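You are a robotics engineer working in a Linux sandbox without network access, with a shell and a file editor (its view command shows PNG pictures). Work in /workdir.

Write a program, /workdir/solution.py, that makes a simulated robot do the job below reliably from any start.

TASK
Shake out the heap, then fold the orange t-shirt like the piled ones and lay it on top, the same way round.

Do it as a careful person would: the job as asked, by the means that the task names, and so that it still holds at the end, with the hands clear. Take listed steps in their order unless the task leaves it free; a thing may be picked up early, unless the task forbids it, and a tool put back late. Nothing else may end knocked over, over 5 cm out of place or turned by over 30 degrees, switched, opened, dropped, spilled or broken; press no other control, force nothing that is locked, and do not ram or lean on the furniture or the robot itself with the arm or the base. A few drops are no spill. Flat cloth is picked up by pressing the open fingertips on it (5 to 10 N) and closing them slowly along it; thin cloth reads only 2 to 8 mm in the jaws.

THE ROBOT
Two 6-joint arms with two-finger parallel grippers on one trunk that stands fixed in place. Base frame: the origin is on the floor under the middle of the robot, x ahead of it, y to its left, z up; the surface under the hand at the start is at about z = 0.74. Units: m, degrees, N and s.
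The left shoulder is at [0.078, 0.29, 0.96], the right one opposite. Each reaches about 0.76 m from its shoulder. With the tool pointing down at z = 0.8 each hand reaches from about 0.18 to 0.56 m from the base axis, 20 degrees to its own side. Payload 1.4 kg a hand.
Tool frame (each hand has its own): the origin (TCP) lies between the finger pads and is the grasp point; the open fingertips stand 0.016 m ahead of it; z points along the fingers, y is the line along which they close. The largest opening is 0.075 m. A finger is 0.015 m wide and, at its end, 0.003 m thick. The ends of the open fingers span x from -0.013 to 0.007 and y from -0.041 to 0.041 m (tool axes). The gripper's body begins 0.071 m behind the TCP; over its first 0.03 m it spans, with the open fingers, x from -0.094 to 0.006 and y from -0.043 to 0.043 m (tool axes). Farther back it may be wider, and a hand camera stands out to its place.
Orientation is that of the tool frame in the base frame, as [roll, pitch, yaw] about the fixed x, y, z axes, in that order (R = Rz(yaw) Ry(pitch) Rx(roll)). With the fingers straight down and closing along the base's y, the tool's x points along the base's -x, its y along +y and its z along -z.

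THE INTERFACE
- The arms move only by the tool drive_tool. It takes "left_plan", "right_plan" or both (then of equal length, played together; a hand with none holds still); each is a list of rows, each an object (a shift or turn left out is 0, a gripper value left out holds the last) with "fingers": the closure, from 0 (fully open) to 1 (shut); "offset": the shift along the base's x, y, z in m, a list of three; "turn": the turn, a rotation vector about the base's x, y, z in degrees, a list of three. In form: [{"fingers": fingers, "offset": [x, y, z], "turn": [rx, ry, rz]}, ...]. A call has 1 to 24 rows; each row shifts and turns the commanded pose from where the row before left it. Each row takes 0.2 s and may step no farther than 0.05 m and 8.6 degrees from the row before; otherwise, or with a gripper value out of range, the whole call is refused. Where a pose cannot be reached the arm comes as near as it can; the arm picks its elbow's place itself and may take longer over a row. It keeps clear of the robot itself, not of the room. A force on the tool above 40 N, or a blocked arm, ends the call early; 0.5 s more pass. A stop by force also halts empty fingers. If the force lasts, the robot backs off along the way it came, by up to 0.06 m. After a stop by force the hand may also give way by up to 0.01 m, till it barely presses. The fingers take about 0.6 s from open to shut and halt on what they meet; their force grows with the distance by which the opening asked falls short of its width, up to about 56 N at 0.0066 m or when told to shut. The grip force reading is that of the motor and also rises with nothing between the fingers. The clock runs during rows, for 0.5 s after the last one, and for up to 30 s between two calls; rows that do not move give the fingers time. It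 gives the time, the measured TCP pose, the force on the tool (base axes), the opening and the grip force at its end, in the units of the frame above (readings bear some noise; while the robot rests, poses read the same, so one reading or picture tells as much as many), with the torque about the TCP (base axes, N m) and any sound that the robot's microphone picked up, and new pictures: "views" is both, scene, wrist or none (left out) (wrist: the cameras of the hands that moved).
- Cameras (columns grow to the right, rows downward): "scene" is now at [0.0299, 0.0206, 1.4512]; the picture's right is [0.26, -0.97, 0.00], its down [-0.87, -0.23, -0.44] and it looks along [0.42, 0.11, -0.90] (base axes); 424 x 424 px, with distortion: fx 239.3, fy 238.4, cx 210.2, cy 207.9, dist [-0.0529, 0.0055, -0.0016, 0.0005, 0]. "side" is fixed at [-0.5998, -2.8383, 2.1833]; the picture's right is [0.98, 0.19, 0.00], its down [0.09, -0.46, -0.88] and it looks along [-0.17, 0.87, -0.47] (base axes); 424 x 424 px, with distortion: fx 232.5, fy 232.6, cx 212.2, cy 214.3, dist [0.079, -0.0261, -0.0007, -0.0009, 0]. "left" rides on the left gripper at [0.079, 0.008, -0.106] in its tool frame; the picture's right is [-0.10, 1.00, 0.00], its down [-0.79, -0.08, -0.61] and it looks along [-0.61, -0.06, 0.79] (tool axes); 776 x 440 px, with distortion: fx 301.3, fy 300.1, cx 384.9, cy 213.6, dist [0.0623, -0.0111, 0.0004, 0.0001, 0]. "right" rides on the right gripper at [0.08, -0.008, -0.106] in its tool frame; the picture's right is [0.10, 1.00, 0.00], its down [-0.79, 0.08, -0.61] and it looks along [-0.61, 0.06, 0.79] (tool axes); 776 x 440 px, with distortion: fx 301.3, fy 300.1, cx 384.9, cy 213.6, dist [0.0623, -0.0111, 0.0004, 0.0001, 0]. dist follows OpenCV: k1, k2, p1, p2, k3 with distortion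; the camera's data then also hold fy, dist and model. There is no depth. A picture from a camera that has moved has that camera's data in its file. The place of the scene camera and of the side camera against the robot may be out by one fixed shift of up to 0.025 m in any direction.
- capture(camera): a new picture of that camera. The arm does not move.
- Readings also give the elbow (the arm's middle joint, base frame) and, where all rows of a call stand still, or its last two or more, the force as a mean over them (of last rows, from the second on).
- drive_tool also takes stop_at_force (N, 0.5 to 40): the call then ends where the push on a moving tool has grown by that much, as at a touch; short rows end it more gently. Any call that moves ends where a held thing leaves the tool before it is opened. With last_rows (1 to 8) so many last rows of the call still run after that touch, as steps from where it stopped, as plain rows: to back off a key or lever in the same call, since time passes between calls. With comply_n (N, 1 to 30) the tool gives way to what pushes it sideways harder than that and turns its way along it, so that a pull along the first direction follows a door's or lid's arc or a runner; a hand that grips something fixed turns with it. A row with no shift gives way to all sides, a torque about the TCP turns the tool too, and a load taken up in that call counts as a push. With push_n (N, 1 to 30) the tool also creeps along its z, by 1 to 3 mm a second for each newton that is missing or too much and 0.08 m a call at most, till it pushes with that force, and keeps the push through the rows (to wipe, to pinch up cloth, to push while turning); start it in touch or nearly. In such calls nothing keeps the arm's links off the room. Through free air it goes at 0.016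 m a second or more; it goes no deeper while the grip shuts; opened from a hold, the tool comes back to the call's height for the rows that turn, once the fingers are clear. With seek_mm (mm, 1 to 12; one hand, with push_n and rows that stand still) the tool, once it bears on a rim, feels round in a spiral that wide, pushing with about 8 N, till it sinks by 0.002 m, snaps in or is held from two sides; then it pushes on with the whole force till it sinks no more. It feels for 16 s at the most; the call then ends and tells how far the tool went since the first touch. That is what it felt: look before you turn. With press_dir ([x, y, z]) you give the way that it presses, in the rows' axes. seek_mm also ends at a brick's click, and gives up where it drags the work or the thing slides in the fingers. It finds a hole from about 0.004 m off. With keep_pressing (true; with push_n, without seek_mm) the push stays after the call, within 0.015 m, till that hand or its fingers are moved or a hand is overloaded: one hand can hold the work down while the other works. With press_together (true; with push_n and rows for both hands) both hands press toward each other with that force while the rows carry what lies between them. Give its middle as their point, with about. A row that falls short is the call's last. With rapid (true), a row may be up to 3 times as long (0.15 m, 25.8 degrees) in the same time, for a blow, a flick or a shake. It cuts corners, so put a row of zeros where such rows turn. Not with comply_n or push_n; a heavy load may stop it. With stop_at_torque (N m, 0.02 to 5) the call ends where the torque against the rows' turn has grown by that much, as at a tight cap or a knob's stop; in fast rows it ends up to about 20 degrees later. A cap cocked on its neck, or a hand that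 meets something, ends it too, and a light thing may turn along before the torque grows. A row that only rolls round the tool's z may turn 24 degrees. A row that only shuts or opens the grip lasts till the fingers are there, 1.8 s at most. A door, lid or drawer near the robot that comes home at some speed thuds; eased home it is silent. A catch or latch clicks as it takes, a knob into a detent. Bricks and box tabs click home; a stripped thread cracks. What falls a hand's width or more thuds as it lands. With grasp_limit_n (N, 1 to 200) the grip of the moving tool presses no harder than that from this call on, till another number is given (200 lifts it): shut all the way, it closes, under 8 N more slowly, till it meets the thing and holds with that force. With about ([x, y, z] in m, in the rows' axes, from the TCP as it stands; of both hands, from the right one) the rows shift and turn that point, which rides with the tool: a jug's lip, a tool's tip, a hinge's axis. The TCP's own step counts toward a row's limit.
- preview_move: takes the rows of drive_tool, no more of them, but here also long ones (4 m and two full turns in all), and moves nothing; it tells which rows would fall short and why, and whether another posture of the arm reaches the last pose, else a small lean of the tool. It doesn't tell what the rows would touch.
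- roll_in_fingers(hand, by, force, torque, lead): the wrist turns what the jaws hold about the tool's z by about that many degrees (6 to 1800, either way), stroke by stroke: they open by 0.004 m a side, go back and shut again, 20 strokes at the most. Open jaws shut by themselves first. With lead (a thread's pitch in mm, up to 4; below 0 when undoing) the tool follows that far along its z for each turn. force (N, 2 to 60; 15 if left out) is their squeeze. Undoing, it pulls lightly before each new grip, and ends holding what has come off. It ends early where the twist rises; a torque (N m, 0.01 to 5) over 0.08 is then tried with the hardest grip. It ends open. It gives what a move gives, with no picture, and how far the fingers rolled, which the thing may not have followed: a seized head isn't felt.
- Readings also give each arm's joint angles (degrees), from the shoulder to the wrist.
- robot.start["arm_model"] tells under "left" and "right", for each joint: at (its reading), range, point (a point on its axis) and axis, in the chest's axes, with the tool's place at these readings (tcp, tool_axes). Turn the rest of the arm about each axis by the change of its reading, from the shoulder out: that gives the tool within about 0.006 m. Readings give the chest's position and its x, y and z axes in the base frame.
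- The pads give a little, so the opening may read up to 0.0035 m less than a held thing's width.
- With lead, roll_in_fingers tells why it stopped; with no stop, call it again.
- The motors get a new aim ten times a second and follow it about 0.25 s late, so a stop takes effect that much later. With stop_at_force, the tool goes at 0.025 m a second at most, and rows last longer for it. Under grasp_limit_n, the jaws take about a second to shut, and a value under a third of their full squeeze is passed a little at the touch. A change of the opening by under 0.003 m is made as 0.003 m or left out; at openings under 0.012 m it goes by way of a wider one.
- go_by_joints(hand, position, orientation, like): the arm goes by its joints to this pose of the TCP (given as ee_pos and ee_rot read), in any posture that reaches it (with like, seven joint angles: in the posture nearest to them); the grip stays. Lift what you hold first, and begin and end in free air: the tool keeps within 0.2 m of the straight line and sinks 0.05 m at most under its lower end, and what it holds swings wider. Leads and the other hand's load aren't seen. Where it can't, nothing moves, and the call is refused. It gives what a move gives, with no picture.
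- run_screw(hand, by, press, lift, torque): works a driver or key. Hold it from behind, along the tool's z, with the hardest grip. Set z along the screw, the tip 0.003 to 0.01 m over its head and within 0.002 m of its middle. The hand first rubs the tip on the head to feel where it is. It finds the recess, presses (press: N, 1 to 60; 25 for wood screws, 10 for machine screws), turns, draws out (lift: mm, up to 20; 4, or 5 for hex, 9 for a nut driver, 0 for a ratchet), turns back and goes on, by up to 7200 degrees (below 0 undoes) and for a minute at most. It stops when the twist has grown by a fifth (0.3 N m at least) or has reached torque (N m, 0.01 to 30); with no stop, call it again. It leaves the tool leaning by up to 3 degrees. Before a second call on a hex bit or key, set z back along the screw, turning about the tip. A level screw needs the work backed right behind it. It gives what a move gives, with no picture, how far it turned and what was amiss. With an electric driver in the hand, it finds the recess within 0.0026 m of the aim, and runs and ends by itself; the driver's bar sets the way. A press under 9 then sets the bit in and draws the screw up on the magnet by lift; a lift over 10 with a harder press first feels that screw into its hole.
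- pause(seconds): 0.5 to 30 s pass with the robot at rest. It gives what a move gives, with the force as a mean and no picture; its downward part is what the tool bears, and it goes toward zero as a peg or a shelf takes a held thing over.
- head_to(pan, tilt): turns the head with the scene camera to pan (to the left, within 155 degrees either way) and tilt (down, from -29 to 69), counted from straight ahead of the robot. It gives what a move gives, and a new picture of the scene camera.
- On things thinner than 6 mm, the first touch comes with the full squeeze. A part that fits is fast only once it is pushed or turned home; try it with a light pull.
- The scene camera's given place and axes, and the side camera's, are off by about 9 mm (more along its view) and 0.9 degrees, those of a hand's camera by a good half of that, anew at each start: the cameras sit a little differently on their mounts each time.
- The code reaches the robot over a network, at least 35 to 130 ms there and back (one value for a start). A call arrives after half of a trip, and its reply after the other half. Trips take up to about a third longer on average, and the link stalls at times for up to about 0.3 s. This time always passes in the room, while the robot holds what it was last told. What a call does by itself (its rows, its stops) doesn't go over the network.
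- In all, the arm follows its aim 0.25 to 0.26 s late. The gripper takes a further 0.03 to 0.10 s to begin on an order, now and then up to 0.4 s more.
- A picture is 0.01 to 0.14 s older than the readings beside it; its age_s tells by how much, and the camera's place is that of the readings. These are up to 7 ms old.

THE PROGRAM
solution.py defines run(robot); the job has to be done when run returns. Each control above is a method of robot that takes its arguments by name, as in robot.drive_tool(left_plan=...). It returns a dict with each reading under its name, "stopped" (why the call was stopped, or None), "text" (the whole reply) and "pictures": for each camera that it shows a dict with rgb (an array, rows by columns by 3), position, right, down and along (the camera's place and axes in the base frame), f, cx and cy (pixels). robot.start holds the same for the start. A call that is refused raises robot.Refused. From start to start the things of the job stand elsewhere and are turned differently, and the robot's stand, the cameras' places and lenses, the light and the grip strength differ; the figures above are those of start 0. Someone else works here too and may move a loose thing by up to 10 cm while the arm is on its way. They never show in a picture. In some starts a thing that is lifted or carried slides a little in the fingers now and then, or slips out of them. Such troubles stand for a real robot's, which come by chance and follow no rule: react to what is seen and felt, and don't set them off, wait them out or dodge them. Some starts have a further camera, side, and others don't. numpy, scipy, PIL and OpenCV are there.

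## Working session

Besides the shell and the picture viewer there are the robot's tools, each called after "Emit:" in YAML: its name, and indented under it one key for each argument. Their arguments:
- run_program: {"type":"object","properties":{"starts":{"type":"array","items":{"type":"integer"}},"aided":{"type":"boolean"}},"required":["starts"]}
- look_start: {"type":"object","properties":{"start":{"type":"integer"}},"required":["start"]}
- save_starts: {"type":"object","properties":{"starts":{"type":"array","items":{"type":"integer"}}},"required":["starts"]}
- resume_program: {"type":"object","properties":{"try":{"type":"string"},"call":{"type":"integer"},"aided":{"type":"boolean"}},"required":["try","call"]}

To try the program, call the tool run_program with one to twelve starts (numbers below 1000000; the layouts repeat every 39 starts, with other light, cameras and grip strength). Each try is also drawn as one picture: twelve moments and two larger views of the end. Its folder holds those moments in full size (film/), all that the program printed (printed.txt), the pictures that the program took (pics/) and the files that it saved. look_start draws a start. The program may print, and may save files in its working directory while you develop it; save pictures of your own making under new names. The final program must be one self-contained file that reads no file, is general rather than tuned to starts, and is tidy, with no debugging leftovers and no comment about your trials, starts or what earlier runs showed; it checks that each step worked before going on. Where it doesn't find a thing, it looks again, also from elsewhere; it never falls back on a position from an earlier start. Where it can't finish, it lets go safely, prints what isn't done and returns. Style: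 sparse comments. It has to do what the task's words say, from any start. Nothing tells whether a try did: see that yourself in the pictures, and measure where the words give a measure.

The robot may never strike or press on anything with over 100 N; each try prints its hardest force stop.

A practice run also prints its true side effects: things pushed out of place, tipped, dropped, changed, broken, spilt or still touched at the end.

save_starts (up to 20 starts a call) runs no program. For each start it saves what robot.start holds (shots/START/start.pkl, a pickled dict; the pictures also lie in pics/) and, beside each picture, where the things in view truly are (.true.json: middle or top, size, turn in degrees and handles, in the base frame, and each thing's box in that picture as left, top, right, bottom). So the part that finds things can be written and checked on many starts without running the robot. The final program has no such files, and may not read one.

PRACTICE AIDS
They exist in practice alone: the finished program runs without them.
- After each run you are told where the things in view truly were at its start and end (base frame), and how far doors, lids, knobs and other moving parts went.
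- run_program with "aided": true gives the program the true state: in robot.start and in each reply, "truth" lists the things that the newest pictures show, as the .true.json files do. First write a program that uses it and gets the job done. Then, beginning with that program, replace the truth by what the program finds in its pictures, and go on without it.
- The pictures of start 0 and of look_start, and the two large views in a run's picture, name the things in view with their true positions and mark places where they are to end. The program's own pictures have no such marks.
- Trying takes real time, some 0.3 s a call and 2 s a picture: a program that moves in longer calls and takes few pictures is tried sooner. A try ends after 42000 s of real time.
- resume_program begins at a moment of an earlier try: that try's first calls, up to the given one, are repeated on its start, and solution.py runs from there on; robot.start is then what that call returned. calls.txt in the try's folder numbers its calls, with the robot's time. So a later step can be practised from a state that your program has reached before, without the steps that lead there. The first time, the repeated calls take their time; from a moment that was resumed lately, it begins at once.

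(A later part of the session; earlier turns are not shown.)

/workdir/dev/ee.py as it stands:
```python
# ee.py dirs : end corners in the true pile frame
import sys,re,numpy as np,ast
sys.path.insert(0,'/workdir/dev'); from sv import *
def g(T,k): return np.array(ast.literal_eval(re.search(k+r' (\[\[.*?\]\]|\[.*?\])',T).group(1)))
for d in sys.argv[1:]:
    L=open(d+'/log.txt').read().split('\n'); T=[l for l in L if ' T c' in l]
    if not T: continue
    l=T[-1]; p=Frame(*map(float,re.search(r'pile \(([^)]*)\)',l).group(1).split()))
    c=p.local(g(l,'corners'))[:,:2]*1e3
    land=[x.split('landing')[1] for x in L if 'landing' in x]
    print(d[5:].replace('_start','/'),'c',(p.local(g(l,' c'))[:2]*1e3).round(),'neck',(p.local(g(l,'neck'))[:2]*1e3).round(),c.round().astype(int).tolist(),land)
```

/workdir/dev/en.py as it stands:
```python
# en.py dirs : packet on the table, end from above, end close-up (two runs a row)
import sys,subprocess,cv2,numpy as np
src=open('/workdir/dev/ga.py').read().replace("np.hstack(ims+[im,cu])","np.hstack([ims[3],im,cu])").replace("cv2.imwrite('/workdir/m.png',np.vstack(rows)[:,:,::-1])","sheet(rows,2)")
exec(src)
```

Emit:
run_program:
  starts: [196,197,198,199,201,203,206,208,212,219,220,225]
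  aided: true

```text
start 196: the program ran to its end; ended at 250 s after 102 calls; force stops 0; side effects: none; picture: runs/060_start196/film.png
truly, at the start (base frame, m): orange baby t-shirt middle [0.498, 0.038, 0.742], its own corners (two of the hem, then the upper outer ends) [[0.31, 0.165, 0.742], [0.321, -0.104, 0.744], [0.594, -0.167, 0.743], [0.576, 0.251, 0.743]], the middle of its top edge [0.658, 0.045, 0.742], 100% lying open; folded teal t-shirt middle [0.431, -0.394, 0.794], turned -63.0 degrees; folded blue t-shirt middle [0.433, -0.39, 0.774], turned -63.0 degrees; folded cream t-shirt middle [0.432, -0.393, 0.754], turned -64.0 degrees; clothes tray middle [0.432, -0.393, 0.746], turned -63.0 degrees
truly, at the end (base frame, m): orange baby t-shirt middle [0.417, -0.399, 0.819], its own corners (two of the hem, then the upper outer ends) [[0.454, -0.364, 0.811], [0.483, -0.415, 0.811], [0.44, -0.365, 0.828], [0.424, -0.402, 0.81]], the middle of its top edge [0.512, -0.369, 0.806], 29% lying open; folded teal t-shirt middle [0.426, -0.391, 0.794], turned -65.0 degrees; folded blue t-shirt middle [0.429, -0.386, 0.774], turned -64.0 degrees; folded cream t-shirt middle [0.428, -0.389, 0.754], turned -65.0 degrees; clothes tray middle [0.432, -0.393, 0.746], turned -63.0 degrees
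!! 81 stack>drape right hand out of reach, appro
END c [-12.  -3.] top 0.844 neck [ 87. -16.]

start 197: the program ran to its end; ended at 317 s after 135 calls; force stops 0; side effects: none; picture: runs/060_start197/film.png
truly, at the start (base frame, m): orange baby t-shirt middle [0.504, 0.199, 0.742], its own corners (two of the hem, then the upper outer ends) [[0.307, 0.31, 0.742], [0.341, 0.043, 0.744], [0.617, 0.002, 0.743], [0.566, 0.417, 0.743]], the middle of its top edge [0.664, 0.219, 0.742], 100% lying open; folded teal t-shirt middle [0.42, -0.261, 0.794], turned -70.0 degrees; folded blue t-shirt middle [0.422, -0.254, 0.774], turned -70.0 degrees; folded cream t-shirt middle [0.421, -0.258, 0.754], turned -71.0 degrees; clothes tray middle [0.42, -0.26, 0.746], turned -70.0 degrees
truly, at the end (base frame, m): orange baby t-shirt middle [0.373, 0.057, 0.754], its own corners (two of the hem, then the upper outer ends) [[0.308, 0.055, 0.749], [0.321, 0.013, 0.761], [0.36, 0.054, 0.749], [0.367, 0.074, 0.766]], the middle of its top edge [0.282, 0.045, 0.742], 27% lying open; folded teal t-shirt middle [0.419, -0.268, 0.794], turned -69.0 degrees
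!! 17 shake_out>carry>carry left hand out of reach, approa
!! 18 shake_out>carry>carry left hand out of reach, approa
!! 19 shake_out>carry>carry left hand out of reach, approa
Missed the fingers got no hold of the fold
Missed the fingers got no hold of the fold
Missed the fingers got no hold of the fold
Missed the fingers got no hold of the fold
Failed the step 'stack' does not work
Not done: the shirt is not folded and on the pile (the step 'stack' does not work)

start 198: the program ran to its end; ended at 318 s after 126 calls; force stops 0; side effects: none; picture: runs/060_start198/film.png
truly, at the start (base frame, m): orange baby t-shirt middle [0.411, 0.136, 0.742], its own corners (two of the hem, then the upper outer ends) [[0.251, 0.295, 0.742], [0.212, 0.029, 0.744], [0.468, -0.084, 0.743], [0.528, 0.33, 0.743]], the middle of its top edge [0.571, 0.112, 0.742], 100% lying open; folded teal t-shirt middle [0.327, -0.293, 0.794], turned -93.0 degrees; folded blue t-shirt middle [0.33, -0.294, 0.774], turned -92.0 degrees; folded cream t-shirt middle [0.327, -0.298, 0.754], turned -93.0 degrees; clothes tray middle [0.328, -0.293, 0.746], turned -93.0 degrees
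truly, at the end (base frame, m): orange baby t-shirt middle [0.311, -0.29, 0.819], its own corners (two of the hem, then the upper outer ends) [[0.342, -0.275, 0.808], [0.361, -0.32, 0.809], [0.312, -0.302, 0.819], [0.314, -0.268, 0.817]], the middle of its top edge [0.41, -0.281, 0.806], 30% lying open; folded teal t-shirt middle [0.327, -0.293, 0.794], turned -93.0 degrees; folded blue t-shirt middle [0.33, -0.294, 0.774], turned -92.0 degrees; folded cream t-shirt middle [0.327, -0.298, 0.754], turned -93.0 degrees; clothes tray middle [0.328, -0.292, 0.746], turned -93.0 degrees
Missed the fingers got no hold of the fold
END c [-16.   2.] top 0.842 neck [82. 16.]

start 199: the program ran to its end; ended at 282 s after 113 calls; force stops 0; side effects: none; picture: runs/060_start199/film.png
truly, at the start (base frame, m): orange baby t-shirt middle [0.443, 0.145, 0.742], its own corners (two of the hem, then the upper outer ends) [[0.223, 0.199, 0.742], [0.327, -0.049, 0.744], [0.604, -0.015, 0.743], [0.444, 0.371, 0.743]], the middle of its top edge [0.592, 0.206, 0.742], 100% lying open; folded teal t-shirt middle [0.42, -0.256, 0.794], turned -77.0 degrees; folded blue t-shirt middle [0.424, -0.249, 0.774], turned -77.0 degrees; folded cream t-shirt middle [0.422, -0.252, 0.754], turned -78.0 degrees; clothes tray middle [0.421, -0.255, 0.746], turned -77.0 degrees
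truly, at the end (base frame, m): orange baby t-shirt middle [0.412, -0.254, 0.816], its own corners (two of the hem, then the upper outer ends) [[0.453, -0.235, 0.807], [0.475, -0.33, 0.818], [0.447, -0.224, 0.817], [0.456, -0.255, 0.806]], the middle of its top edge [0.511, -0.231, 0.799], 33% lying open; folded teal t-shirt middle [0.42, -0.256, 0.794], turned -77.0 degrees
END c [-7.  4.] top 0.838 neck [94.  4.]

start 201: the program ran to its end; ended at 279 s after 112 calls; force stops 0; side effects: none; picture: runs/060_start201/film.png
truly, at the start (base frame, m): orange baby t-shirt middle [0.439, 0.16, 0.742], its own corners (two of the hem, then the upper outer ends) [[0.285, 0.325, 0.742], [0.236, 0.06, 0.744], [0.488, -0.062, 0.743], [0.563, 0.349, 0.743]], the middle of its top edge [0.598, 0.131, 0.742], 100% lying open; folded teal t-shirt middle [0.344, -0.264, 0.794], turned -90.0 degrees; folded blue t-shirt middle [0.348, -0.263, 0.774], turned -90.0 degrees; folded cream t-shirt middle [0.344, -0.267, 0.754], turned -91.0 degrees; clothes tray middle [0.345, -0.263, 0.746], turned -90.0 degrees
truly, at the end (base frame, m): orange baby t-shirt middle [0.345, -0.268, 0.818], its own corners (two of the hem, then the upper outer ends) [[0.393, -0.269, 0.808], [0.393, -0.307, 0.81], [0.378, -0.256, 0.819], [0.381, -0.273, 0.813]], the middle of its top edge [0.438, -0.263, 0.792], 30% lying open; folded teal t-shirt middle [0.344, -0.264, 0.794], turned -90.0 degrees; folded blue t-shirt middle [0.348, -0.263, 0.774], turned -90.0 degrees; folded cream t-shirt middle [0.344, -0.267, 0.754], turned -91.0 degrees; clothes tray middle [0.345, -0.263, 0.746], turned -90.0 degrees
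END c [ 1. -4.] top 0.839 neck [94.  1.]

start 203: the program ran to its end; ended at 275 s after 111 calls; force stops 0; side effects: none; picture: runs/060_start203/film.png
truly, at the start (base frame, m): orange baby t-shirt middle [0.48, 0.203, 0.742], its own corners (two of the hem, then the upper outer ends) [[0.283, 0.315, 0.742], [0.315, 0.048, 0.744], [0.592, 0.006, 0.743], [0.541, 0.421, 0.743]], the middle of its top edge [0.639, 0.223, 0.742], 100% lying open; folded teal t-shirt middle [0.404, -0.201, 0.794], turned -96.0 degrees; folded blue t-shirt middle [0.407, -0.205, 0.774], turned -96.0 degrees; folded cream t-shirt middle [0.404, -0.209, 0.754], turned -97.0 degrees; clothes tray middle [0.405, -0.201, 0.746], turned -96.0 degrees; pizza box right side middle [0.434, 0.252, 0.571], turned to 0.0 degrees (shut 90.0, open 0.0)
truly, at the end (base frame, m): orange baby t-shirt middle [0.401, -0.198, 0.819], its own corners (two of the hem, then the upper outer ends) [[0.442, -0.173, 0.812], [0.457, -0.251, 0.807], [0.459, -0.173, 0.82], [0.419, -0.206, 0.81]], the middle of its top edge [0.497, -0.213, 0.8], 29% lying open
truly, parts that move: pizza box right side turns from 90 (shut) to 0 (open) degrees: 0 at the start, 0 to 0 on the way, 0 at the end

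start 206: the program ran to its end; ended at 282 s after 113 calls; force stops 0; side effects: none; picture: runs/060_start206/film.png
truly, at the start (base frame, m): orange baby t-shirt middle [0.477, 0.036, 0.742], its own corners (two of the hem, then the upper outer ends) [[0.341, 0.217, 0.742], [0.265, -0.041, 0.744], [0.502, -0.189, 0.743], [0.621, 0.212, 0.743]], the middle of its top edge [0.632, -0.01, 0.742], 100% lying open; folded teal t-shirt middle [0.493, -0.383, 0.794], turned -81.0 degrees; folded blue t-shirt middle [0.497, -0.376, 0.774], turned -80.0 degrees; folded cream t-shirt middle [0.495, -0.379, 0.754], turned -81.0 degrees; clothes tray middle [0.494, -0.382, 0.746], turned -81.0 degrees
truly, at the end (base frame, m): orange baby t-shirt middle [0.473, -0.388, 0.82], its own corners (two of the hem, then the upper outer ends) [[0.517, -0.375, 0.816], [0.536, -0.431, 0.815], [0.482, -0.389, 0.826], [0.477, -0.376, 0.813]], the middle of its top edge [0.557, -0.368, 0.806], 27% lying open; folded teal t-shirt middle [0.493, -0.383, 0.794], turned -81.0 degrees; folded blue t-shirt middle [0.497, -0.376, 0.774], turned -80.0 degrees; folded cream t-shirt middle [0.495, -0.379, 0.754], turned -81.0 degrees; clothes tray middle [0.494, -0.382, 0.746], turned -81.0 degrees
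END c [-21.  -2.] top 0.845 neck [66.  5.]

start 208: the program ran to its end; ended at 281 s after 112 calls; force stops 0; side effects: none; picture: runs/060_start208/film.png
truly, at the start (base frame, m): orange baby t-shirt middle [0.373, 0.141, 0.742], its own corners (two of the hem, then the upper outer ends) [[0.214, 0.301, 0.742], [0.173, 0.035, 0.744], [0.429, -0.079, 0.743], [0.492, 0.334, 0.743]], the middle of its top edge [0.533, 0.116, 0.742], 100% lying open; folded teal t-shirt middle [0.324, -0.296, 0.794], turned -63.0 degrees; folded blue t-shirt middle [0.325, -0.292, 0.774], turned -62.0 degrees; folded cream t-shirt middle [0.325, -0.295, 0.754], turned -64.0 degrees; clothes tray middle [0.325, -0.295, 0.746], turned -63.0 degrees
truly, at the end (base frame, m): orange baby t-shirt middle [0.321, -0.305, 0.819], its own corners (two of the hem, then the upper outer ends) [[0.356, -0.274, 0.808], [0.387, -0.337, 0.812], [0.322, -0.288, 0.825], [0.349, -0.282, 0.816]], the middle of its top edge [0.412, -0.267, 0.802], 30% lying open; folded teal t-shirt middle [0.324, -0.296, 0.794], turned -63.0 degrees; folded blue t-shirt middle [0.325, -0.292, 0.774], turned -62.0 degrees; folded cream t-shirt middle [0.324, -0.295, 0.754], turned -64.0 degrees; clothes tray middle [0.324, -0.295, 0.746], turned -63.0 degrees
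END c [-7. -7.] top 0.842 neck [ 92. -14.]

start 212: the program ran to its end; ended at 265 s after 109 calls; force stops 0; side effects: none; picture: runs/060_start212/film.png
truly, at the start (base frame, m): orange baby t-shirt middle [0.426, 0.028, 0.742], its own corners (two of the hem, then the upper outer ends) [[0.237, 0.154, 0.742], [0.25, -0.115, 0.744], [0.523, -0.176, 0.743], [0.503, 0.241, 0.743]], the middle of its top edge [0.586, 0.036, 0.742], 100% lying open; folded teal t-shirt middle [0.325, -0.377, 0.794], turned -72.0 degrees; folded blue t-shirt middle [0.328, -0.37, 0.774], turned -72.0 degrees; folded cream t-shirt middle [0.326, -0.374, 0.754], turned -73.0 degrees; clothes tray middle [0.325, -0.376, 0.746], turned -72.0 degrees
truly, at the end (base frame, m): orange baby t-shirt middle [0.311, -0.375, 0.819], its own corners (two of the hem, then the upper outer ends) [[0.358, -0.354, 0.812], [0.365, -0.404, 0.809], [0.32, -0.371, 0.829], [0.332, -0.369, 0.817]], the middle of its top edge [0.404, -0.366, 0.806], 28% lying open; folded teal t-shirt middle [0.325, -0.377, 0.794], turned -72.0 degrees; folded blue t-shirt middle [0.327, -0.37, 0.774], turned -72.0 degrees; folded cream t-shirt middle [0.326, -0.374, 0.754], turned -73.0 degrees; clothes tray middle [0.325, -0.376, 0.746], turned -72.0 degrees
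END c [-13.   6.] top 0.841 neck [ 79. -14.]

start 219: the program ran to its end; ended at 296 s after 117 calls; force stops 0; side effects: none; picture: runs/060_start219/film.png
truly, at the start (base frame, m): orange baby t-shirt middle [0.389, 0.066, 0.742], its own corners (two of the hem, then the upper outer ends) [[0.256, 0.249, 0.742], [0.175, -0.008, 0.744], [0.41, -0.16, 0.743], [0.536, 0.239, 0.743]], the middle of its top edge [0.543, 0.018, 0.742], 100% lying open; folded teal t-shirt middle [0.335, -0.4, 0.794], turned -80.0 degrees; folded blue t-shirt middle [0.339, -0.393, 0.774], turned -79.0 degrees; folded cream t-shirt middle [0.337, -0.396, 0.754], turned -81.0 degrees; clothes tray middle [0.336, -0.399, 0.746], turned -80.0 degrees
truly, at the end (base frame, m): orange baby t-shirt middle [0.324, -0.406, 0.819], its own corners (two of the hem, then the upper outer ends) [[0.38, -0.395, 0.818], [0.368, -0.371, 0.812], [0.35, -0.416, 0.821], [0.328, -0.408, 0.817]], the middle of its top edge [0.416, -0.387, 0.806], 26% lying open; folded teal t-shirt middle [0.335, -0.4, 0.794], turned -80.0 degrees; folded blue t-shirt middle [0.339, -0.393, 0.774], turned -79.0 degrees; folded cream t-shirt middle [0.337, -0.396, 0.754], turned -81.0 degrees; clothes tray middle [0.336, -0.399, 0.746], turned -80.0 degrees
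Missed the fingers got no hold of the fold
END c [-12.  -4.] top 0.842 neck [82. -1.]

start 220: the program ran to its end; ended at 283 s after 114 calls; force stops 0; side effects: none; picture: runs/060_start220/film.png
truly, at the start (base frame, m): orange baby t-shirt middle [0.438, 0.084, 0.742], its own corners (two of the hem, then the upper outer ends) [[0.224, 0.156, 0.742], [0.307, -0.1, 0.744], [0.587, -0.087, 0.743], [0.457, 0.31, 0.743]], the middle of its top edge [0.591, 0.134, 0.742], 100% lying open; folded teal t-shirt middle [0.314, -0.289, 0.794], turned -89.0 degrees; folded blue t-shirt middle [0.319, -0.287, 0.774], turned -88.0 degrees; folded cream t-shirt middle [0.316, -0.291, 0.754], turned -90.0 degrees; clothes tray middle [0.315, -0.288, 0.746], turned -89.0 degrees
truly, at the end (base frame, m): orange baby t-shirt middle [0.324, -0.288, 0.816], its own corners (two of the hem, then the upper outer ends) [[0.379, -0.254, 0.808], [0.371, -0.313, 0.815], [0.393, -0.291, 0.805], [0.361, -0.242, 0.821]], the middle of its top edge [0.411, -0.273, 0.79], 30% lying open; folded teal t-shirt middle [0.314, -0.289, 0.794], turned -89.0 degrees; folded blue t-shirt middle [0.319, -0.287, 0.774], turned -88.0 degrees; folded cream t-shirt middle [0.316, -0.291, 0.754], turned -90.0 degrees; clothes tray middle [0.315, -0.288, 0.746], turned -89.0 degrees
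END c [10.  1.] top 0.838 neck [97. 14.]

start 225: the program ran to its end; ended at 278 s after 110 calls; force stops 0; side effects: none; picture: runs/060_start225/film.png
truly, at the start (base frame, m): orange baby t-shirt middle [0.396, 0.023, 0.742], its own corners (two of the hem, then the upper outer ends) [[0.25, 0.196, 0.742], [0.188, -0.066, 0.744], [0.434, -0.2, 0.743], [0.53, 0.207, 0.743]], the middle of its top edge [0.553, -0.014, 0.742], 100% lying open; folded teal t-shirt middle [0.285, -0.333, 0.794], turned -87.0 degrees; folded blue t-shirt middle [0.29, -0.33, 0.774], turned -86.0 degrees; folded cream t-shirt middle [0.287, -0.334, 0.754], turned -88.0 degrees; clothes tray middle [0.286, -0.333, 0.746], turned -87.0 degrees
truly, at the end (base frame, m): orange baby t-shirt middle [0.284, -0.338, 0.818], its own corners (two of the hem, then the upper outer ends) [[0.349, -0.342, 0.816], [0.348, -0.353, 0.81], [0.305, -0.323, 0.822], [0.294, -0.28, 0.815]], the middle of its top edge [0.378, -0.338, 0.801], 28% lying open; folded teal t-shirt middle [0.285, -0.333, 0.794], turned -87.0 degrees; folded blue t-shirt middle [0.29, -0.33, 0.774], turned -86.0 degrees; folded cream t-shirt middle [0.287, -0.334, 0.754], turned -88.0 degrees; clothes tray middle [0.286, -0.333, 0.746], turned -87.0 degrees
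END c [-1. -5.] top 0.842 neck [ 93. -10.]
```

```bash
cd /workdir; python3 dev/en.py runs/060_start*; python3 dev/ee.py runs/060_start* | sed 's/\[.>peek[^]]*//' | cut -c1-110; for d in runs/060_start*; do echo -n "${d: -3} "; grep "  landing" $d/log.txt | tr -s ' ' | tr '\n' ' '; echo; done; grep -n "stack\|MISSED\|see:" runs/060_start197/log.txt | cut -c1-230 | tail -60
```

```text
060/196 c [-12.  -3.] neck [ 87. -16.] [[-77, 64], [-88, -58], [73, -94], [85, 62]] ['>', '>', ' [   1.    5. 
060/197 c [ 74. 320.] neck [-16. 341.] [[10, 416], [-20, 255], [135, 249], [148, 369]] []
060/198 c [-16.   2.] neck [82. 16.] [[-105, 47], [-83, -71], [88, -61], [60, 91]] ['>', '>', ' [-17.   1. 124
060/199 c [-7.  4.] neck [94.  4.] [[-86, 70], [-86, -66], [81, -82], [83, 91]] ['>', '>', ' [   6.    3. -141
060/201 c [ 1. -4.] neck [94.  1.] [[-74, -73], [81, -86], [91, 86], [-73, 58]] ['>', '>', ' [-9.  6. 54.]', '
196  landing [ 1. 5. -172.] 
197 
198  landing [-17. 1. 124.]  landing [ 5. 1. 38.] 
199  landing [ 6. 3. -141.] 
201  landing [-9. 6. 54.]  landing [ 1. 2. -98.] 
203  landing [ -14. -8. -265.]  landing [ 1. -2. -237.]  landing [ 3. -1. -140.] 
206  landing [ 5. 15. -92.]  landing [-7. -0. 34.] 
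208  landing [ -23. 1. -113.]  landing [ 1. -4. -39.] 
212  landing [ -7. 6. -192.] 
219  landing [ -9. 7. -209.]  landing [ -3. 2. -194.] 
220  landing [ -9. 2. -60.]  landing [ -3. -2. 138.] 
225  landing [ -10. 9. -108.]  landing [ 3. -3. -86.] 
4:    see: pile (0.411 -0.235 20.5) state 1 area 0.1036 spread (0.534 0.227 7.2) ov 0.976 hem [-0.219, -0.219, -0.219] | pile err [ 1. 27.] 0.5 neck [128. -25.] open 1.00 top 0.749 hem [[-215.0, 110.0], [-215.0, -159.0]]
7:    see: pile (0.431 -0.267 20.5) state 1 area 0.1036 spread (0.554 0.195 7.2) ov 0.976 hem [-0.219, -0.219, -0.219] | pile err [  8. -10.] 0.5 neck [112.  10.] open 1.00 top 0.749 hem [[-231.0, 145.0], [-231.0, -125.0]]
12:    see: pile (0.426 -0.266 20.8) state 1 area 0.1029 spread (0.545 0.197 7.4) ov 0.973 hem [-0.219, -0.218, -0.219] | pile err [ 4. -7.] 0.8 neck [120.   6.] open 1.00 top 0.749 hem [[-222.0, 142.0], [-223.0, -127.0]]
46:    see: pile (0.427 -0.267 21.1) state 2 area 0.0921
58:    see: pile (0.426 -0.273 22.1) state 2 area 0.0941 | pile err [ 5. -7.] 1.1
90:    see: pile (0.426 -0.273 22.1) state 3 area 0.0713 | pile err [ 5. -7.] 1.1
118:    see: pile (0.426 -0.273 22.1) state 4 area 0.0427 box (0.442 0.061 10.4) 0.334 x 0.134 | pile err [ 5. -7.] 1.1
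145:    see: pile (0.426 -0.273 22.2) state 5 area 0.0256 box (0.363 0.046 7.5) 0.180 x 0.149 | pile err [ 5. -7.] 1.2
147:078 stack>straddle>set_down>set_down>travel t=192/2159 | l [0.419 0.125 0.861] e[3 1 2] F[-1 -1  0] g0.0316 | r [ 0.446 -0.015  0.857] e[-3 -2 -2] F[-6 -1  1] g0.0322
148:079 stack>straddle>set_down>set_down t=193/2160 | l [0.426 0.098 0.804] e[ 4 -2  5] F[-1  0  2] g0.0556 | r [0.443 0.01  0.8  ] e[ 0 -3  2] F[-4 -2  1] g0.0562
149:080 stack>straddle>set_down>set_down>press t=197/2234 | l [0.428 0.095 0.754] e[ 11 -10  14] F[3 0 7] g0.0554 | r [0.446 0.012 0.751] e[ 7  6 17] F[3 1 7] g0.0559
154:081 stack>straddle>set_down>set_down t=198/2263 | l [0.41  0.101 0.783] e[-1  0 -8] F[ 5  1 -3] g0.0556 | r [0.431 0.009 0.775] e[  0  -3 -13] F[ 8  1 -2] g0.0562
155:082 stack>straddle>set_down>set_down>press t=202/2325 | l [0.416 0.099 0.754] e[ 9 -8 10] F[ 2 -1  6] g0.0554 | r [0.435 0.011 0.752] e[ 8  6 16] F[2 1 7] g0.0559
159:083 stack>straddle>grounded      t=202/2351 | l [0.415 0.098 0.755] e[ 7 -6  6] F[2 0 4] g0.0554 | r [0.435 0.012 0.752] e[ 6  3 10] F[2 1 6] g0.0560
160:084 stack>gather                 t=205/2428 | l [0.406 0.093 0.752] e[12 -8  9] F[3 1 5] g0.0074 | r [0.428 0.012 0.748] e[14  8 12] F[3 1 5] g0.0044
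161:   MISSED the fingers got no hold of the fold
168:    see: pile (0.426 -0.273 22.4) state 5 area 0.0256 box (0.370 0.045 9.9) 0.181 x 0.150 | pile err [ 5. -7.] 1.4
170:090 stack>straddle>set_down>set_down>travel t=222/2647 | l [0.423 0.123 0.858] e[ 0 -2 -3] F[-4  1  0] g0.0302 | r [ 0.454 -0.012  0.86 ] e[-4 -1 -1] F[-4 -1  1] g0.0304
171:091 stack>straddle>set_down>set_down t=223/2648 | l [0.434 0.1   0.803] e[ 4 -1  3] F[0 0 1] g0.0562 | r [0.451 0.012 0.796] e[-1 -2 -5] F[-10  -2   2] g0.0564
172:092 stack>straddle>set_down>set_down>press t=227/2699 | l [0.435 0.098 0.755] e[ 9 -7 13] F[3 0 6] g0.0560 | r [0.457 0.014 0.764] e[ 9  6 29] F[-2 -1 10] g0.0559
177:093 stack>straddle>set_down>set_down t=228/2724 | l [0.425 0.103 0.785] e[-1  2 -7] F[ 4 -1 -2] g0.0562 | r [0.44  0.012 0.787] e[  0  -5 -14] F[ 8  1 -2] g0.0564
178:094 stack>straddle>set_down>set_down>press t=232/2768 | l [0.429 0.099 0.756] e[ 8 -7 10] F[3 0 5] g0.0560 | r [0.444 0.015 0.764] e[ 7  4 16] F[-5 -1  6] g0.0562
182:095 stack>straddle>grounded      t=232/2791 | l [0.429 0.099 0.756] e[ 6 -5  6] F[ 1 -1  4] g0.0562 | r [0.444 0.015 0.765] e[ 5  2 11] F[1 0 5] g0.0562
183:096 stack>gather                 t=235/2875 | l [0.42  0.096 0.752] e[11 -4 10] F[4 0 5] g0.0075 | r [0.441 0.015 0.757] e[17  6 11] F[2 1 4] g0.0042
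184:   MISSED the fingers got no hold of the fold
191:    see: pile (0.426 -0.273 22.3) state 5 area 0.0261 box (0.372 0.047 7.9) 0.183 x 0.150 | pile err [ 5. -7.] 1.3
193:102 stack>straddle>set_down>set_down>travel t=252/3091 | l [0.432 0.127 0.861] e[ 1  1 -2] F[-6  0  1] g0.0304 | r [ 0.462 -0.015  0.858] e[ 3 -3 -5] F[3 0 0] g0.0300
194:103 stack>straddle>set_down>set_down t=253/3092 | l [0.442 0.102 0.805] e[6 1 2] F[-4  1  2] g0.0564 | r [0.459 0.01  0.797] e[ 5 -4 -6] F[-1  0  2] g0.0560
195:104 stack>straddle>set_down>set_down>press t=257/3116 | l [0.441 0.099 0.756] e[ 8 -7 12] F[5 0 5] g0.0562 | r [0.461 0.013 0.777] e[11  5 40] F[-2 -2 13] g0.0553
197:105 stack>straddle>set_down>set_down>press t=259/3119 | l [0.441 0.099 0.756] e[ 8 -7 12] F[4 0 5] g0.0562 | r [0.462 0.014 0.778] e[ 5 -2 18] F[-6 -3  6] g0.0556
202:106 stack>straddle>set_down>set_down t=261/3125 | l [0.429 0.101 0.784] e[ 1 -1 -8] F[ 8 -1 -2] g0.0564 | r [0.451 0.017 0.798] e[ -3  -3 -17] F[ 3  1 -3] g0.0560
203:107 stack>straddle>set_down>set_down>press t=264/3138 | l [0.431 0.101 0.756] e[ 7 -6 10] F[ 2 -1  5] g0.0562 | r [0.456 0.019 0.777] e[ 6  4 16] F[-3  0  6] g0.0558
207:108 stack>straddle>set_down>set_down t=265/3148 | l [0.424 0.104 0.784] e[-1  1 -9] F[ 3 -1 -2] g0.0564 | r [0.438 0.009 0.801] e[ -4  -3 -13] F[ 2  2 -2] g0.0560
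208:109 stack>straddle>set_down>set_down>press t=269/3160 | l [0.429 0.102 0.756] e[ 7 -6 10] F[ 2 -1  4] g0.0562 | r [0.444 0.011 0.777] e[ 6  5 17] F[0 0 7] g0.0556
212:110 stack>straddle>grounded      t=270/3166 | l [0.429 0.101 0.757] e[ 5 -4  7] F[1 0 3] g0.0563 | r [0.443 0.013 0.777] e[ 4  4 11] F[4 0 4] g0.0556
213:111 stack>gather                 t=272/3228 | l [0.417 0.099 0.75 ] e[ 9 -4  9] F[4 0 5] g0.0075 | r [0.437 0.011 0.769] e[13  6 11] F[6 1 4] g0.0021
214:   MISSED the fingers got no hold of the fold
221:    see: pile (0.426 -0.273 22.4) state 5 area 0.0261 box (0.370 0.046 7.4) 0.183 x 0.150 | pile err [ 5. -7.] 1.4
223:117 stack>straddle>set_down>set_down>travel t=284/3332 | l [0.436 0.129 0.864] e[ 5  3 -1] F[-2  1  0] g0.0304 | r [ 0.452 -0.014  0.863] e[-3 -2 -2] F[-1  1  2] g0.0302
224:118 stack>straddle>set_down>set_down t=285/3333 | l [0.44  0.104 0.808] e[4 3 4] F[-1  0  0] g0.0564 | r [0.449 0.014 0.806] e[-2  1  2] F[3 0 0] g0.0562
225:119 stack>straddle>set_down>set_down>press t=289/3344 | l [0.441 0.102 0.756] e[ 7 -4 12] F[0 0 5] g0.0562 | r [0.457 0.015 0.782] e[10  7 43] F[ 1 -1 13] g0.0553
227:120 stack>straddle>set_down>set_down>press t=291/3348 | l [0.441 0.101 0.757] e[ 7 -5 12] F[4 0 5] g0.0562 | r [0.456 0.017 0.782] e[ 1  1 17] F[-8 -2  6] g0.0558
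232:121 stack>straddle>set_down>set_down t=292/3358 | l [0.418 0.104 0.786] e[-1  1 -7] F[ 6 -1 -1] g0.0564 | r [0.441 0.011 0.804] e[ -3  -2 -15] F[ 0 -1 -2] g0.0562
233:122 stack>straddle>set_down>set_down>press t=296/3368 | l [0.423 0.102 0.757] e[ 5 -5 10] F[-5  0  4] g0.0562 | r [0.446 0.012 0.781] e[ 6  4 16] F[0 0 6] g0.0558
237:123 stack>straddle>set_down>set_down t=297/3378 | l [0.414 0.103 0.783] e[ -5   0 -10] F[ 1  0 -2] g0.0564 | r [0.437 0.009 0.803] e[ -2  -1 -14] F[ 4  1 -2] g0.0562
238:124 stack>straddle>set_down>set_down>press t=300/3402 | l [0.423 0.102 0.757] e[ 4 -5 10] F[0 0 4] g0.0562 | r [0.442 0.01  0.781] e[ 7  6 16] F[1 1 6] g0.0558
242:125 stack>straddle>grounded      t=301/3403 | l [0.422 0.102 0.757] e[ 3 -4  6] F[-4  0  3] g0.0563 | r [0.442 0.01  0.781] e[ 5  4 11] F[-3  1  4] g0.0560
243:126 stack>gather                 t=304/3461 | l [0.41  0.098 0.749] e[ 7 -4  8] F[4 0 3] g0.0079 | r [0.433 0.008 0.77 ] e[13  5 11] F[5 1 4] g0.0016
244:   MISSED the fingers got no hold of the fold
251:    see: pile (0.426 -0.273 22.3) state 5 area 0.0260 box (0.368 0.047 8.5) 0.182 x 0.150 | pile err [ 5. -7.] 1.3
252:   FAILED the step 'stack' does not workTraceback (most recent call last):
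  File "/workdir/dev/ee.py", line 8, in <module>
    l=T[-1]; p=Frame(*map(float,re.search(r'pile \(([^)]*)\)',l).group(1).split()))
                                ^^^^^^^^^^^^^^^^^^^^^^^^^^^^^^^^^^^^^^
AttributeError: 'NoneType' object has no attribute 'group'
```

View /workdir/m.png

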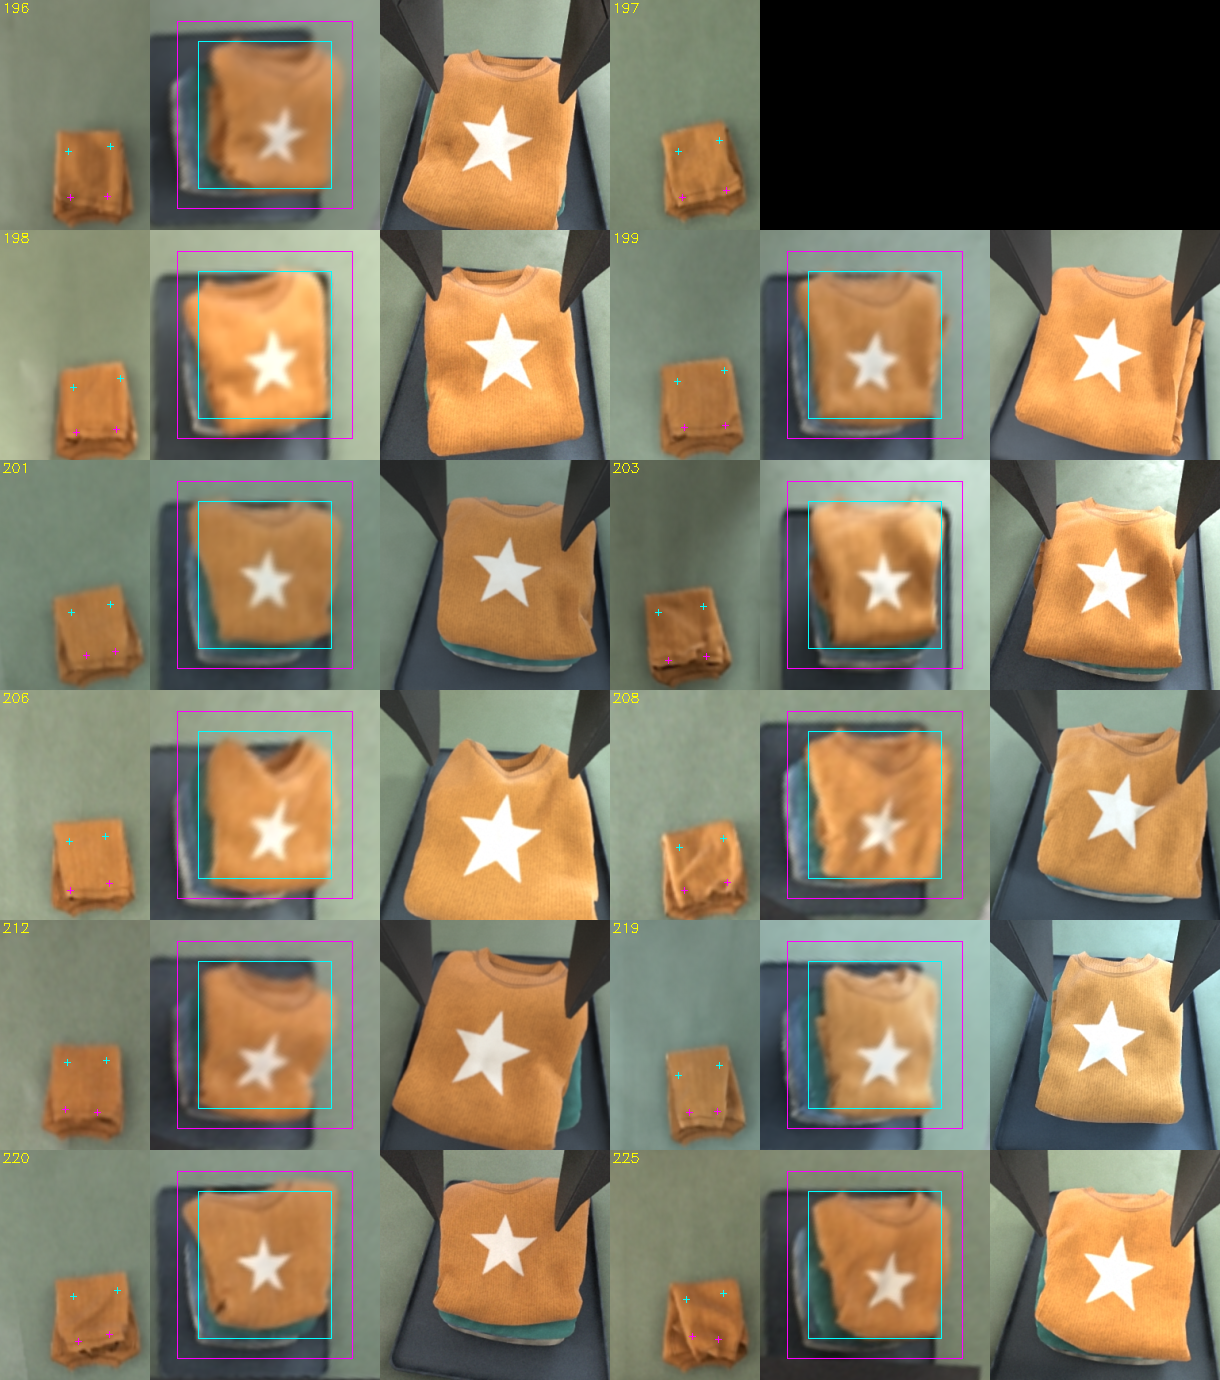

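```bash
cd /workdir; sed -n 145,252p runs/060_start197/log.txt | grep -v " T c" | grep "stand\|wish\|press" | cut -c1-200; ls runs/060_start197 runs/060_start197/pics | tr '\n' ' ' | cut -c1-3000; grep -n "^ *\(80\|92\|104\|119\)\b" runs/060_start197/calls.txt | cut -c1-200
```

```text
       wish {'left': [0.422, 0.1], 'right': [0.443, 0.012]}
080 stack>straddle>set_down>set_down>press t=197/2234 | l [0.428 0.095 0.754] e[ 11 -10  14] F[3 0 7] g0.0554 | r [0.446 0.012 0.751] e[ 7  6 17] F[3 1 7] g0.0559
       stand left off [ 7.  1. -5.] rot(tool) [ 0.1 -1.3 -2.3] slope -15.3 agree 1.00 at [0.435 0.095] cpu 0.1
       stand right off [ 9.  1. -3.] rot(tool) [ 2.5 -0.2 -4.2] slope -14.0 agree 0.95 at [0.454 0.013] cpu 0.1
082 stack>straddle>set_down>set_down>press t=202/2325 | l [0.416 0.099 0.754] e[ 9 -8 10] F[ 2 -1  6] g0.0554 | r [0.435 0.011 0.752] e[ 8  6 16] F[2 1 7] g0.0559
       stand left off [6. 1. 3.] rot(tool) [ 1.   2.1 -0.7] slope -15.7 agree 1.00 at [0.422 0.1  ] cpu 0.1
       stand right off [11.  1. -2.] rot(tool) [ 3.  -0.2 -3.7] slope -14.7 agree 0.95 at [0.446 0.012] cpu 0.1
       wish {'left': [0.429, 0.101], 'right': [0.452, 0.014]}
092 stack>straddle>set_down>set_down>press t=227/2699 | l [0.435 0.098 0.755] e[ 9 -7 13] F[3 0 6] g0.0560 | r [0.457 0.014 0.764] e[ 9  6 29] F[-2 -1 10] g0.0559
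       stand left off [ 0.  0. -4.] rot(tool) [0. 0. 0.] slope -17.9 agree 1.00 at [0.435 0.098] cpu 0.1
       stand right off [  9.   1. -11.] rot(tool) [ 6.4 -1.9  1.1] slope -23.6 agree 1.00 at [0.466 0.015] cpu 0.1
094 stack>straddle>set_down>set_down>press t=232/2768 | l [0.429 0.099 0.756] e[ 8 -7 10] F[3 0 5] g0.0560 | r [0.444 0.015 0.764] e[ 7  4 16] F[-5 -1  6] g0.0562
       stand left off [ 0.  0. -4.] rot(tool) [0. 0. 0.] slope -17.9 agree 1.00 at [0.429 0.099] cpu 0.1
       stand right off [ 11.   2. -11.] rot(tool) [ 7.1 -1.4  0.9] slope -23.7 agree 1.00 at [0.455 0.017] cpu 0.1
       wish {'left': [0.436, 0.101], 'right': [0.455, 0.013]}
104 stack>straddle>set_down>set_down>press t=257/3116 | l [0.441 0.099 0.756] e[ 8 -7 12] F[5 0 5] g0.0562 | r [0.461 0.013 0.777] e[11  5 40] F[-2 -2 13] g0.0553
105 stack>straddle>set_down>set_down>press t=259/3119 | l [0.441 0.099 0.756] e[ 8 -7 12] F[4 0 5] g0.0562 | r [0.462 0.014 0.778] e[ 5 -2 18] F[-6 -3  6] g0.0556
       stand left off [ 5.  0. -6.] rot(tool) [-8.  22.6 -6.7] slope -16.6 agree 0.86 at [0.445 0.099] cpu 0.1
       stand right off [  0.   0. -32.] rot(tool) [0. 0. 0.] slope -24.0 agree 0.59 at [0.462 0.014] cpu 0.1
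107 stack>straddle>set_down>set_down>press t=264/3138 | l [0.431 0.101 0.756] e[ 7 -6 10] F[ 2 -1  5] g0.0562 | r [0.456 0.019 0.777] e[ 6  4 16] F[-3  0  6] g0.0558
       stand left off [ 7.  0. -3.] rot(tool) [-0.6 15.7 -3.2] slope -22.5 agree 0.92 at [0.438 0.101] cpu 0.1
       stand right off [ 11.   3. -15.] rot(tool) [ 8.   2.3 -0.5] slope -26.6 agree 0.88 at [0.466 0.022] cpu 0.1
109 stack>straddle>set_down>set_down>press t=269/3160 | l [0.429 0.102 0.756] e[ 7 -6 10] F[ 2 -1  4] g0.0562 | r [0.444 0.011 0.777] e[ 6  5 17] F[0 0 7] g0.0556
       stand left off [ 8.  0. -3.] rot(tool) [-0.4 14.9 -3. ] slope -22.5 agree 0.92 at [0.437 0.102] cpu 0.1
       stand right off [ 11.   3. -33.] rot(tool) [0. 0. 0.] slope -22.3 agree 0.72 at [0.454 0.015] cpu 0.1
       wish {'left': [0.436, 0.102], 'right': [0.451, 0.013]}
119 stack>straddle>set_down>set_down>press t=289/3344 | l [0.441 0.102 0.756] e[ 7 -4 12] F[0 0 5] g0.0562 | r [0.457 0.015 0.782] e[10  7 43] F[ 1 -1 13] g0.0553
120 stack>straddle>set_down>set_down>press t=291/3348 | l [0.441 0.101 0.757] e[ 7 -5 12] F[4 0 5] g0.0562 | r [0.456 0.017 0.782] e[ 1  1 17] F[-8 -2  6] g0.0558
       stand left off [12. -0. -2.] rot(tool) [ 2.2 -3.1  0.4] slope -26.8 agree 1.00 at [0.453 0.1  ] cpu 0.1
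       stand right off [ 10.   4. -12.] rot(tool) [ 7.4 -0.9  1.9] slope -33.1 agree 0.88 at [0.466 0.021] cpu 0.1
122 stack>straddle>set_down>set_down>press t=296/3368 | l [0.423 0.102 0.757] e[ 5 -5 10] F[-5  0  4] g0.0562 | r [0.446 0.012 0.781] e[ 6  4 16] F[0 0 6] g0.0558
       stand left off [12. -0. -1.] rot(tool) [0. 0. 0.] slope -25.3 agree 1.00 at [0.435 0.102] cpu 0.1
       stand right off [ 10.   4. -28.] rot(tool) [0. 0. 0.] slope -25.9 agree 0.74 at [0.456 0.016] cpu 0.1
124 stack>straddle>set_down>set_down>press t=300/3402 | l [0.423 0.102 0.757] e[ 4 -5 10] F[0 0 4] g0.0562 | r [0.442 0.01  0.781] e[ 7  6 16] F[1 1 6] g0.0558
       stand left off [12. -0. -1.] rot(tool) [0. 0. 0.] slope -25.3 agree 1.00 at [0.435 0.101] cpu 0.1
       stand right off [ 10.   4. -37.] rot(tool) [0. 0. 0.] slope -25.6 agree 0.70 at [0.452 0.014] cpu 0.1
runs/060_start197: al01.jpg al02.jpg al03.jpg al04.jpg al05.jpg al06.jpg al07.jpg al08.jpg al09.jpg al10.jpg al11.jpg al12.jpg al13.jpg al14.jpg al15.jpg al16.jpg al17.jpg al18.jpg al19.jpg al20.jpg al21.jpg al22.jpg al23.jpg al24.jpg al25.jpg al26.jpg al27.jpg al28.jpg al29.jpg al30.jpg al31.jpg al32.jpg al33.jpg al34.jpg al35.jpg al36.jpg al37.jpg al38.jpg al39.jpg al40.jpg al41.jpg al42.jpg calls.txt film film.png log.txt ov044.jpg ov045.jpg ov058.jpg pics printed.txt see002.npz see003.npz see006.npz see024.npz see034.npz see049.npz see062.npz see077.npz see089.npz see101.npz see116.npz see131.npz solution.py state.pkl  runs/060_start197/pics: 000_left.json 000_left.png 000_right.json 000_right.png 000_scene.json 000_scene.png 000_side.json 000_side.png 002_scene.json 002_scene.png 003_left.json 003_left.png 003_right.json 003_right.png 007_scene.json 007_scene.png 011_left.json 011_left.png 011_right.json 011_right.png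 011_scene.json 011_scene.png 013_left.json 013_left.png 013_right.json 013_right.png 016_left.json 016_left.png 016_right.json 016_right.png 031_scene.json 031_scene.png 044_scene.json 044_scene.png 049_left.json 049_left.png 049_right.json 049_right.png 049_scene.json 049_scene.png 051_left.json 051_left.png 051_right.json 051_right.png 054_left.json 054_left.png 054_right.json 054_right.png 057_scene.json 057_scene.png 058_scene.json 058_scene.png 063_scene.json 063_scene.png 067_left.json 067_left.png 067_right.json 067_right.png 067_scene.json 067_scene.png 069_left.json 069_left.png 069_right.json 069_right.png 072_left.json 072_left.png 072_right.json 072_right.png 075_scene.json 075_scene.png 079_scene.json 079_scene.png 082_left.json 082_left.png 082_right.json 082_right.png 082_scene.json 082_scene.png 084_left.json 084_left.png 084_right.json 084_right.png 089_scene.json 089_scene.png 090_scene.json 090_scene.png 095_scene.json 095_scene.png 098_left.json 098_left.png 098_right.json 098_right.png 098_scene.json 098_scene.png 100_left.json 100_left.png 100_right.json 100_right.png 108_scene.json 108_scene.png 111_left.json 111_left.png 111_right.json 111_right.png 111_scene.json 111_scene.png 113_left.json 113_left.png 113_right.json 113_right.png 121_scene.json 121_scene.png 124_left.json 124_left.png 124_right.json 124_right.png 124_scene.json 124_scene.png 125_left.json 125_left.png 125_right.json 125_right.png 125_scene.json 125_scene.png 127_left.json 127_left.png 127_right.json 127_right.png 129_left.json 129_left.png 129_right.json 129_right.png 137_scene.json 137_scene.png 140_left.json 140_left.png 140_right.json 140_right.png 140_scene.json 140_scene.png 141_left.json 141_left.png 141_right.json 141_right.png 141_scene.json 141_scene.png 143_left.json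 143_left.png 143_right.json 143_right.png 145_left.json 145_left.png 145_right.json 145_right.png 153_scene.json 153_scene.png 
80:80 196.9 s drive_tool
92:92 226.9 s drive_tool
104:104 257.2 s drive_tool
119:119 289.1 s drive_tool
```

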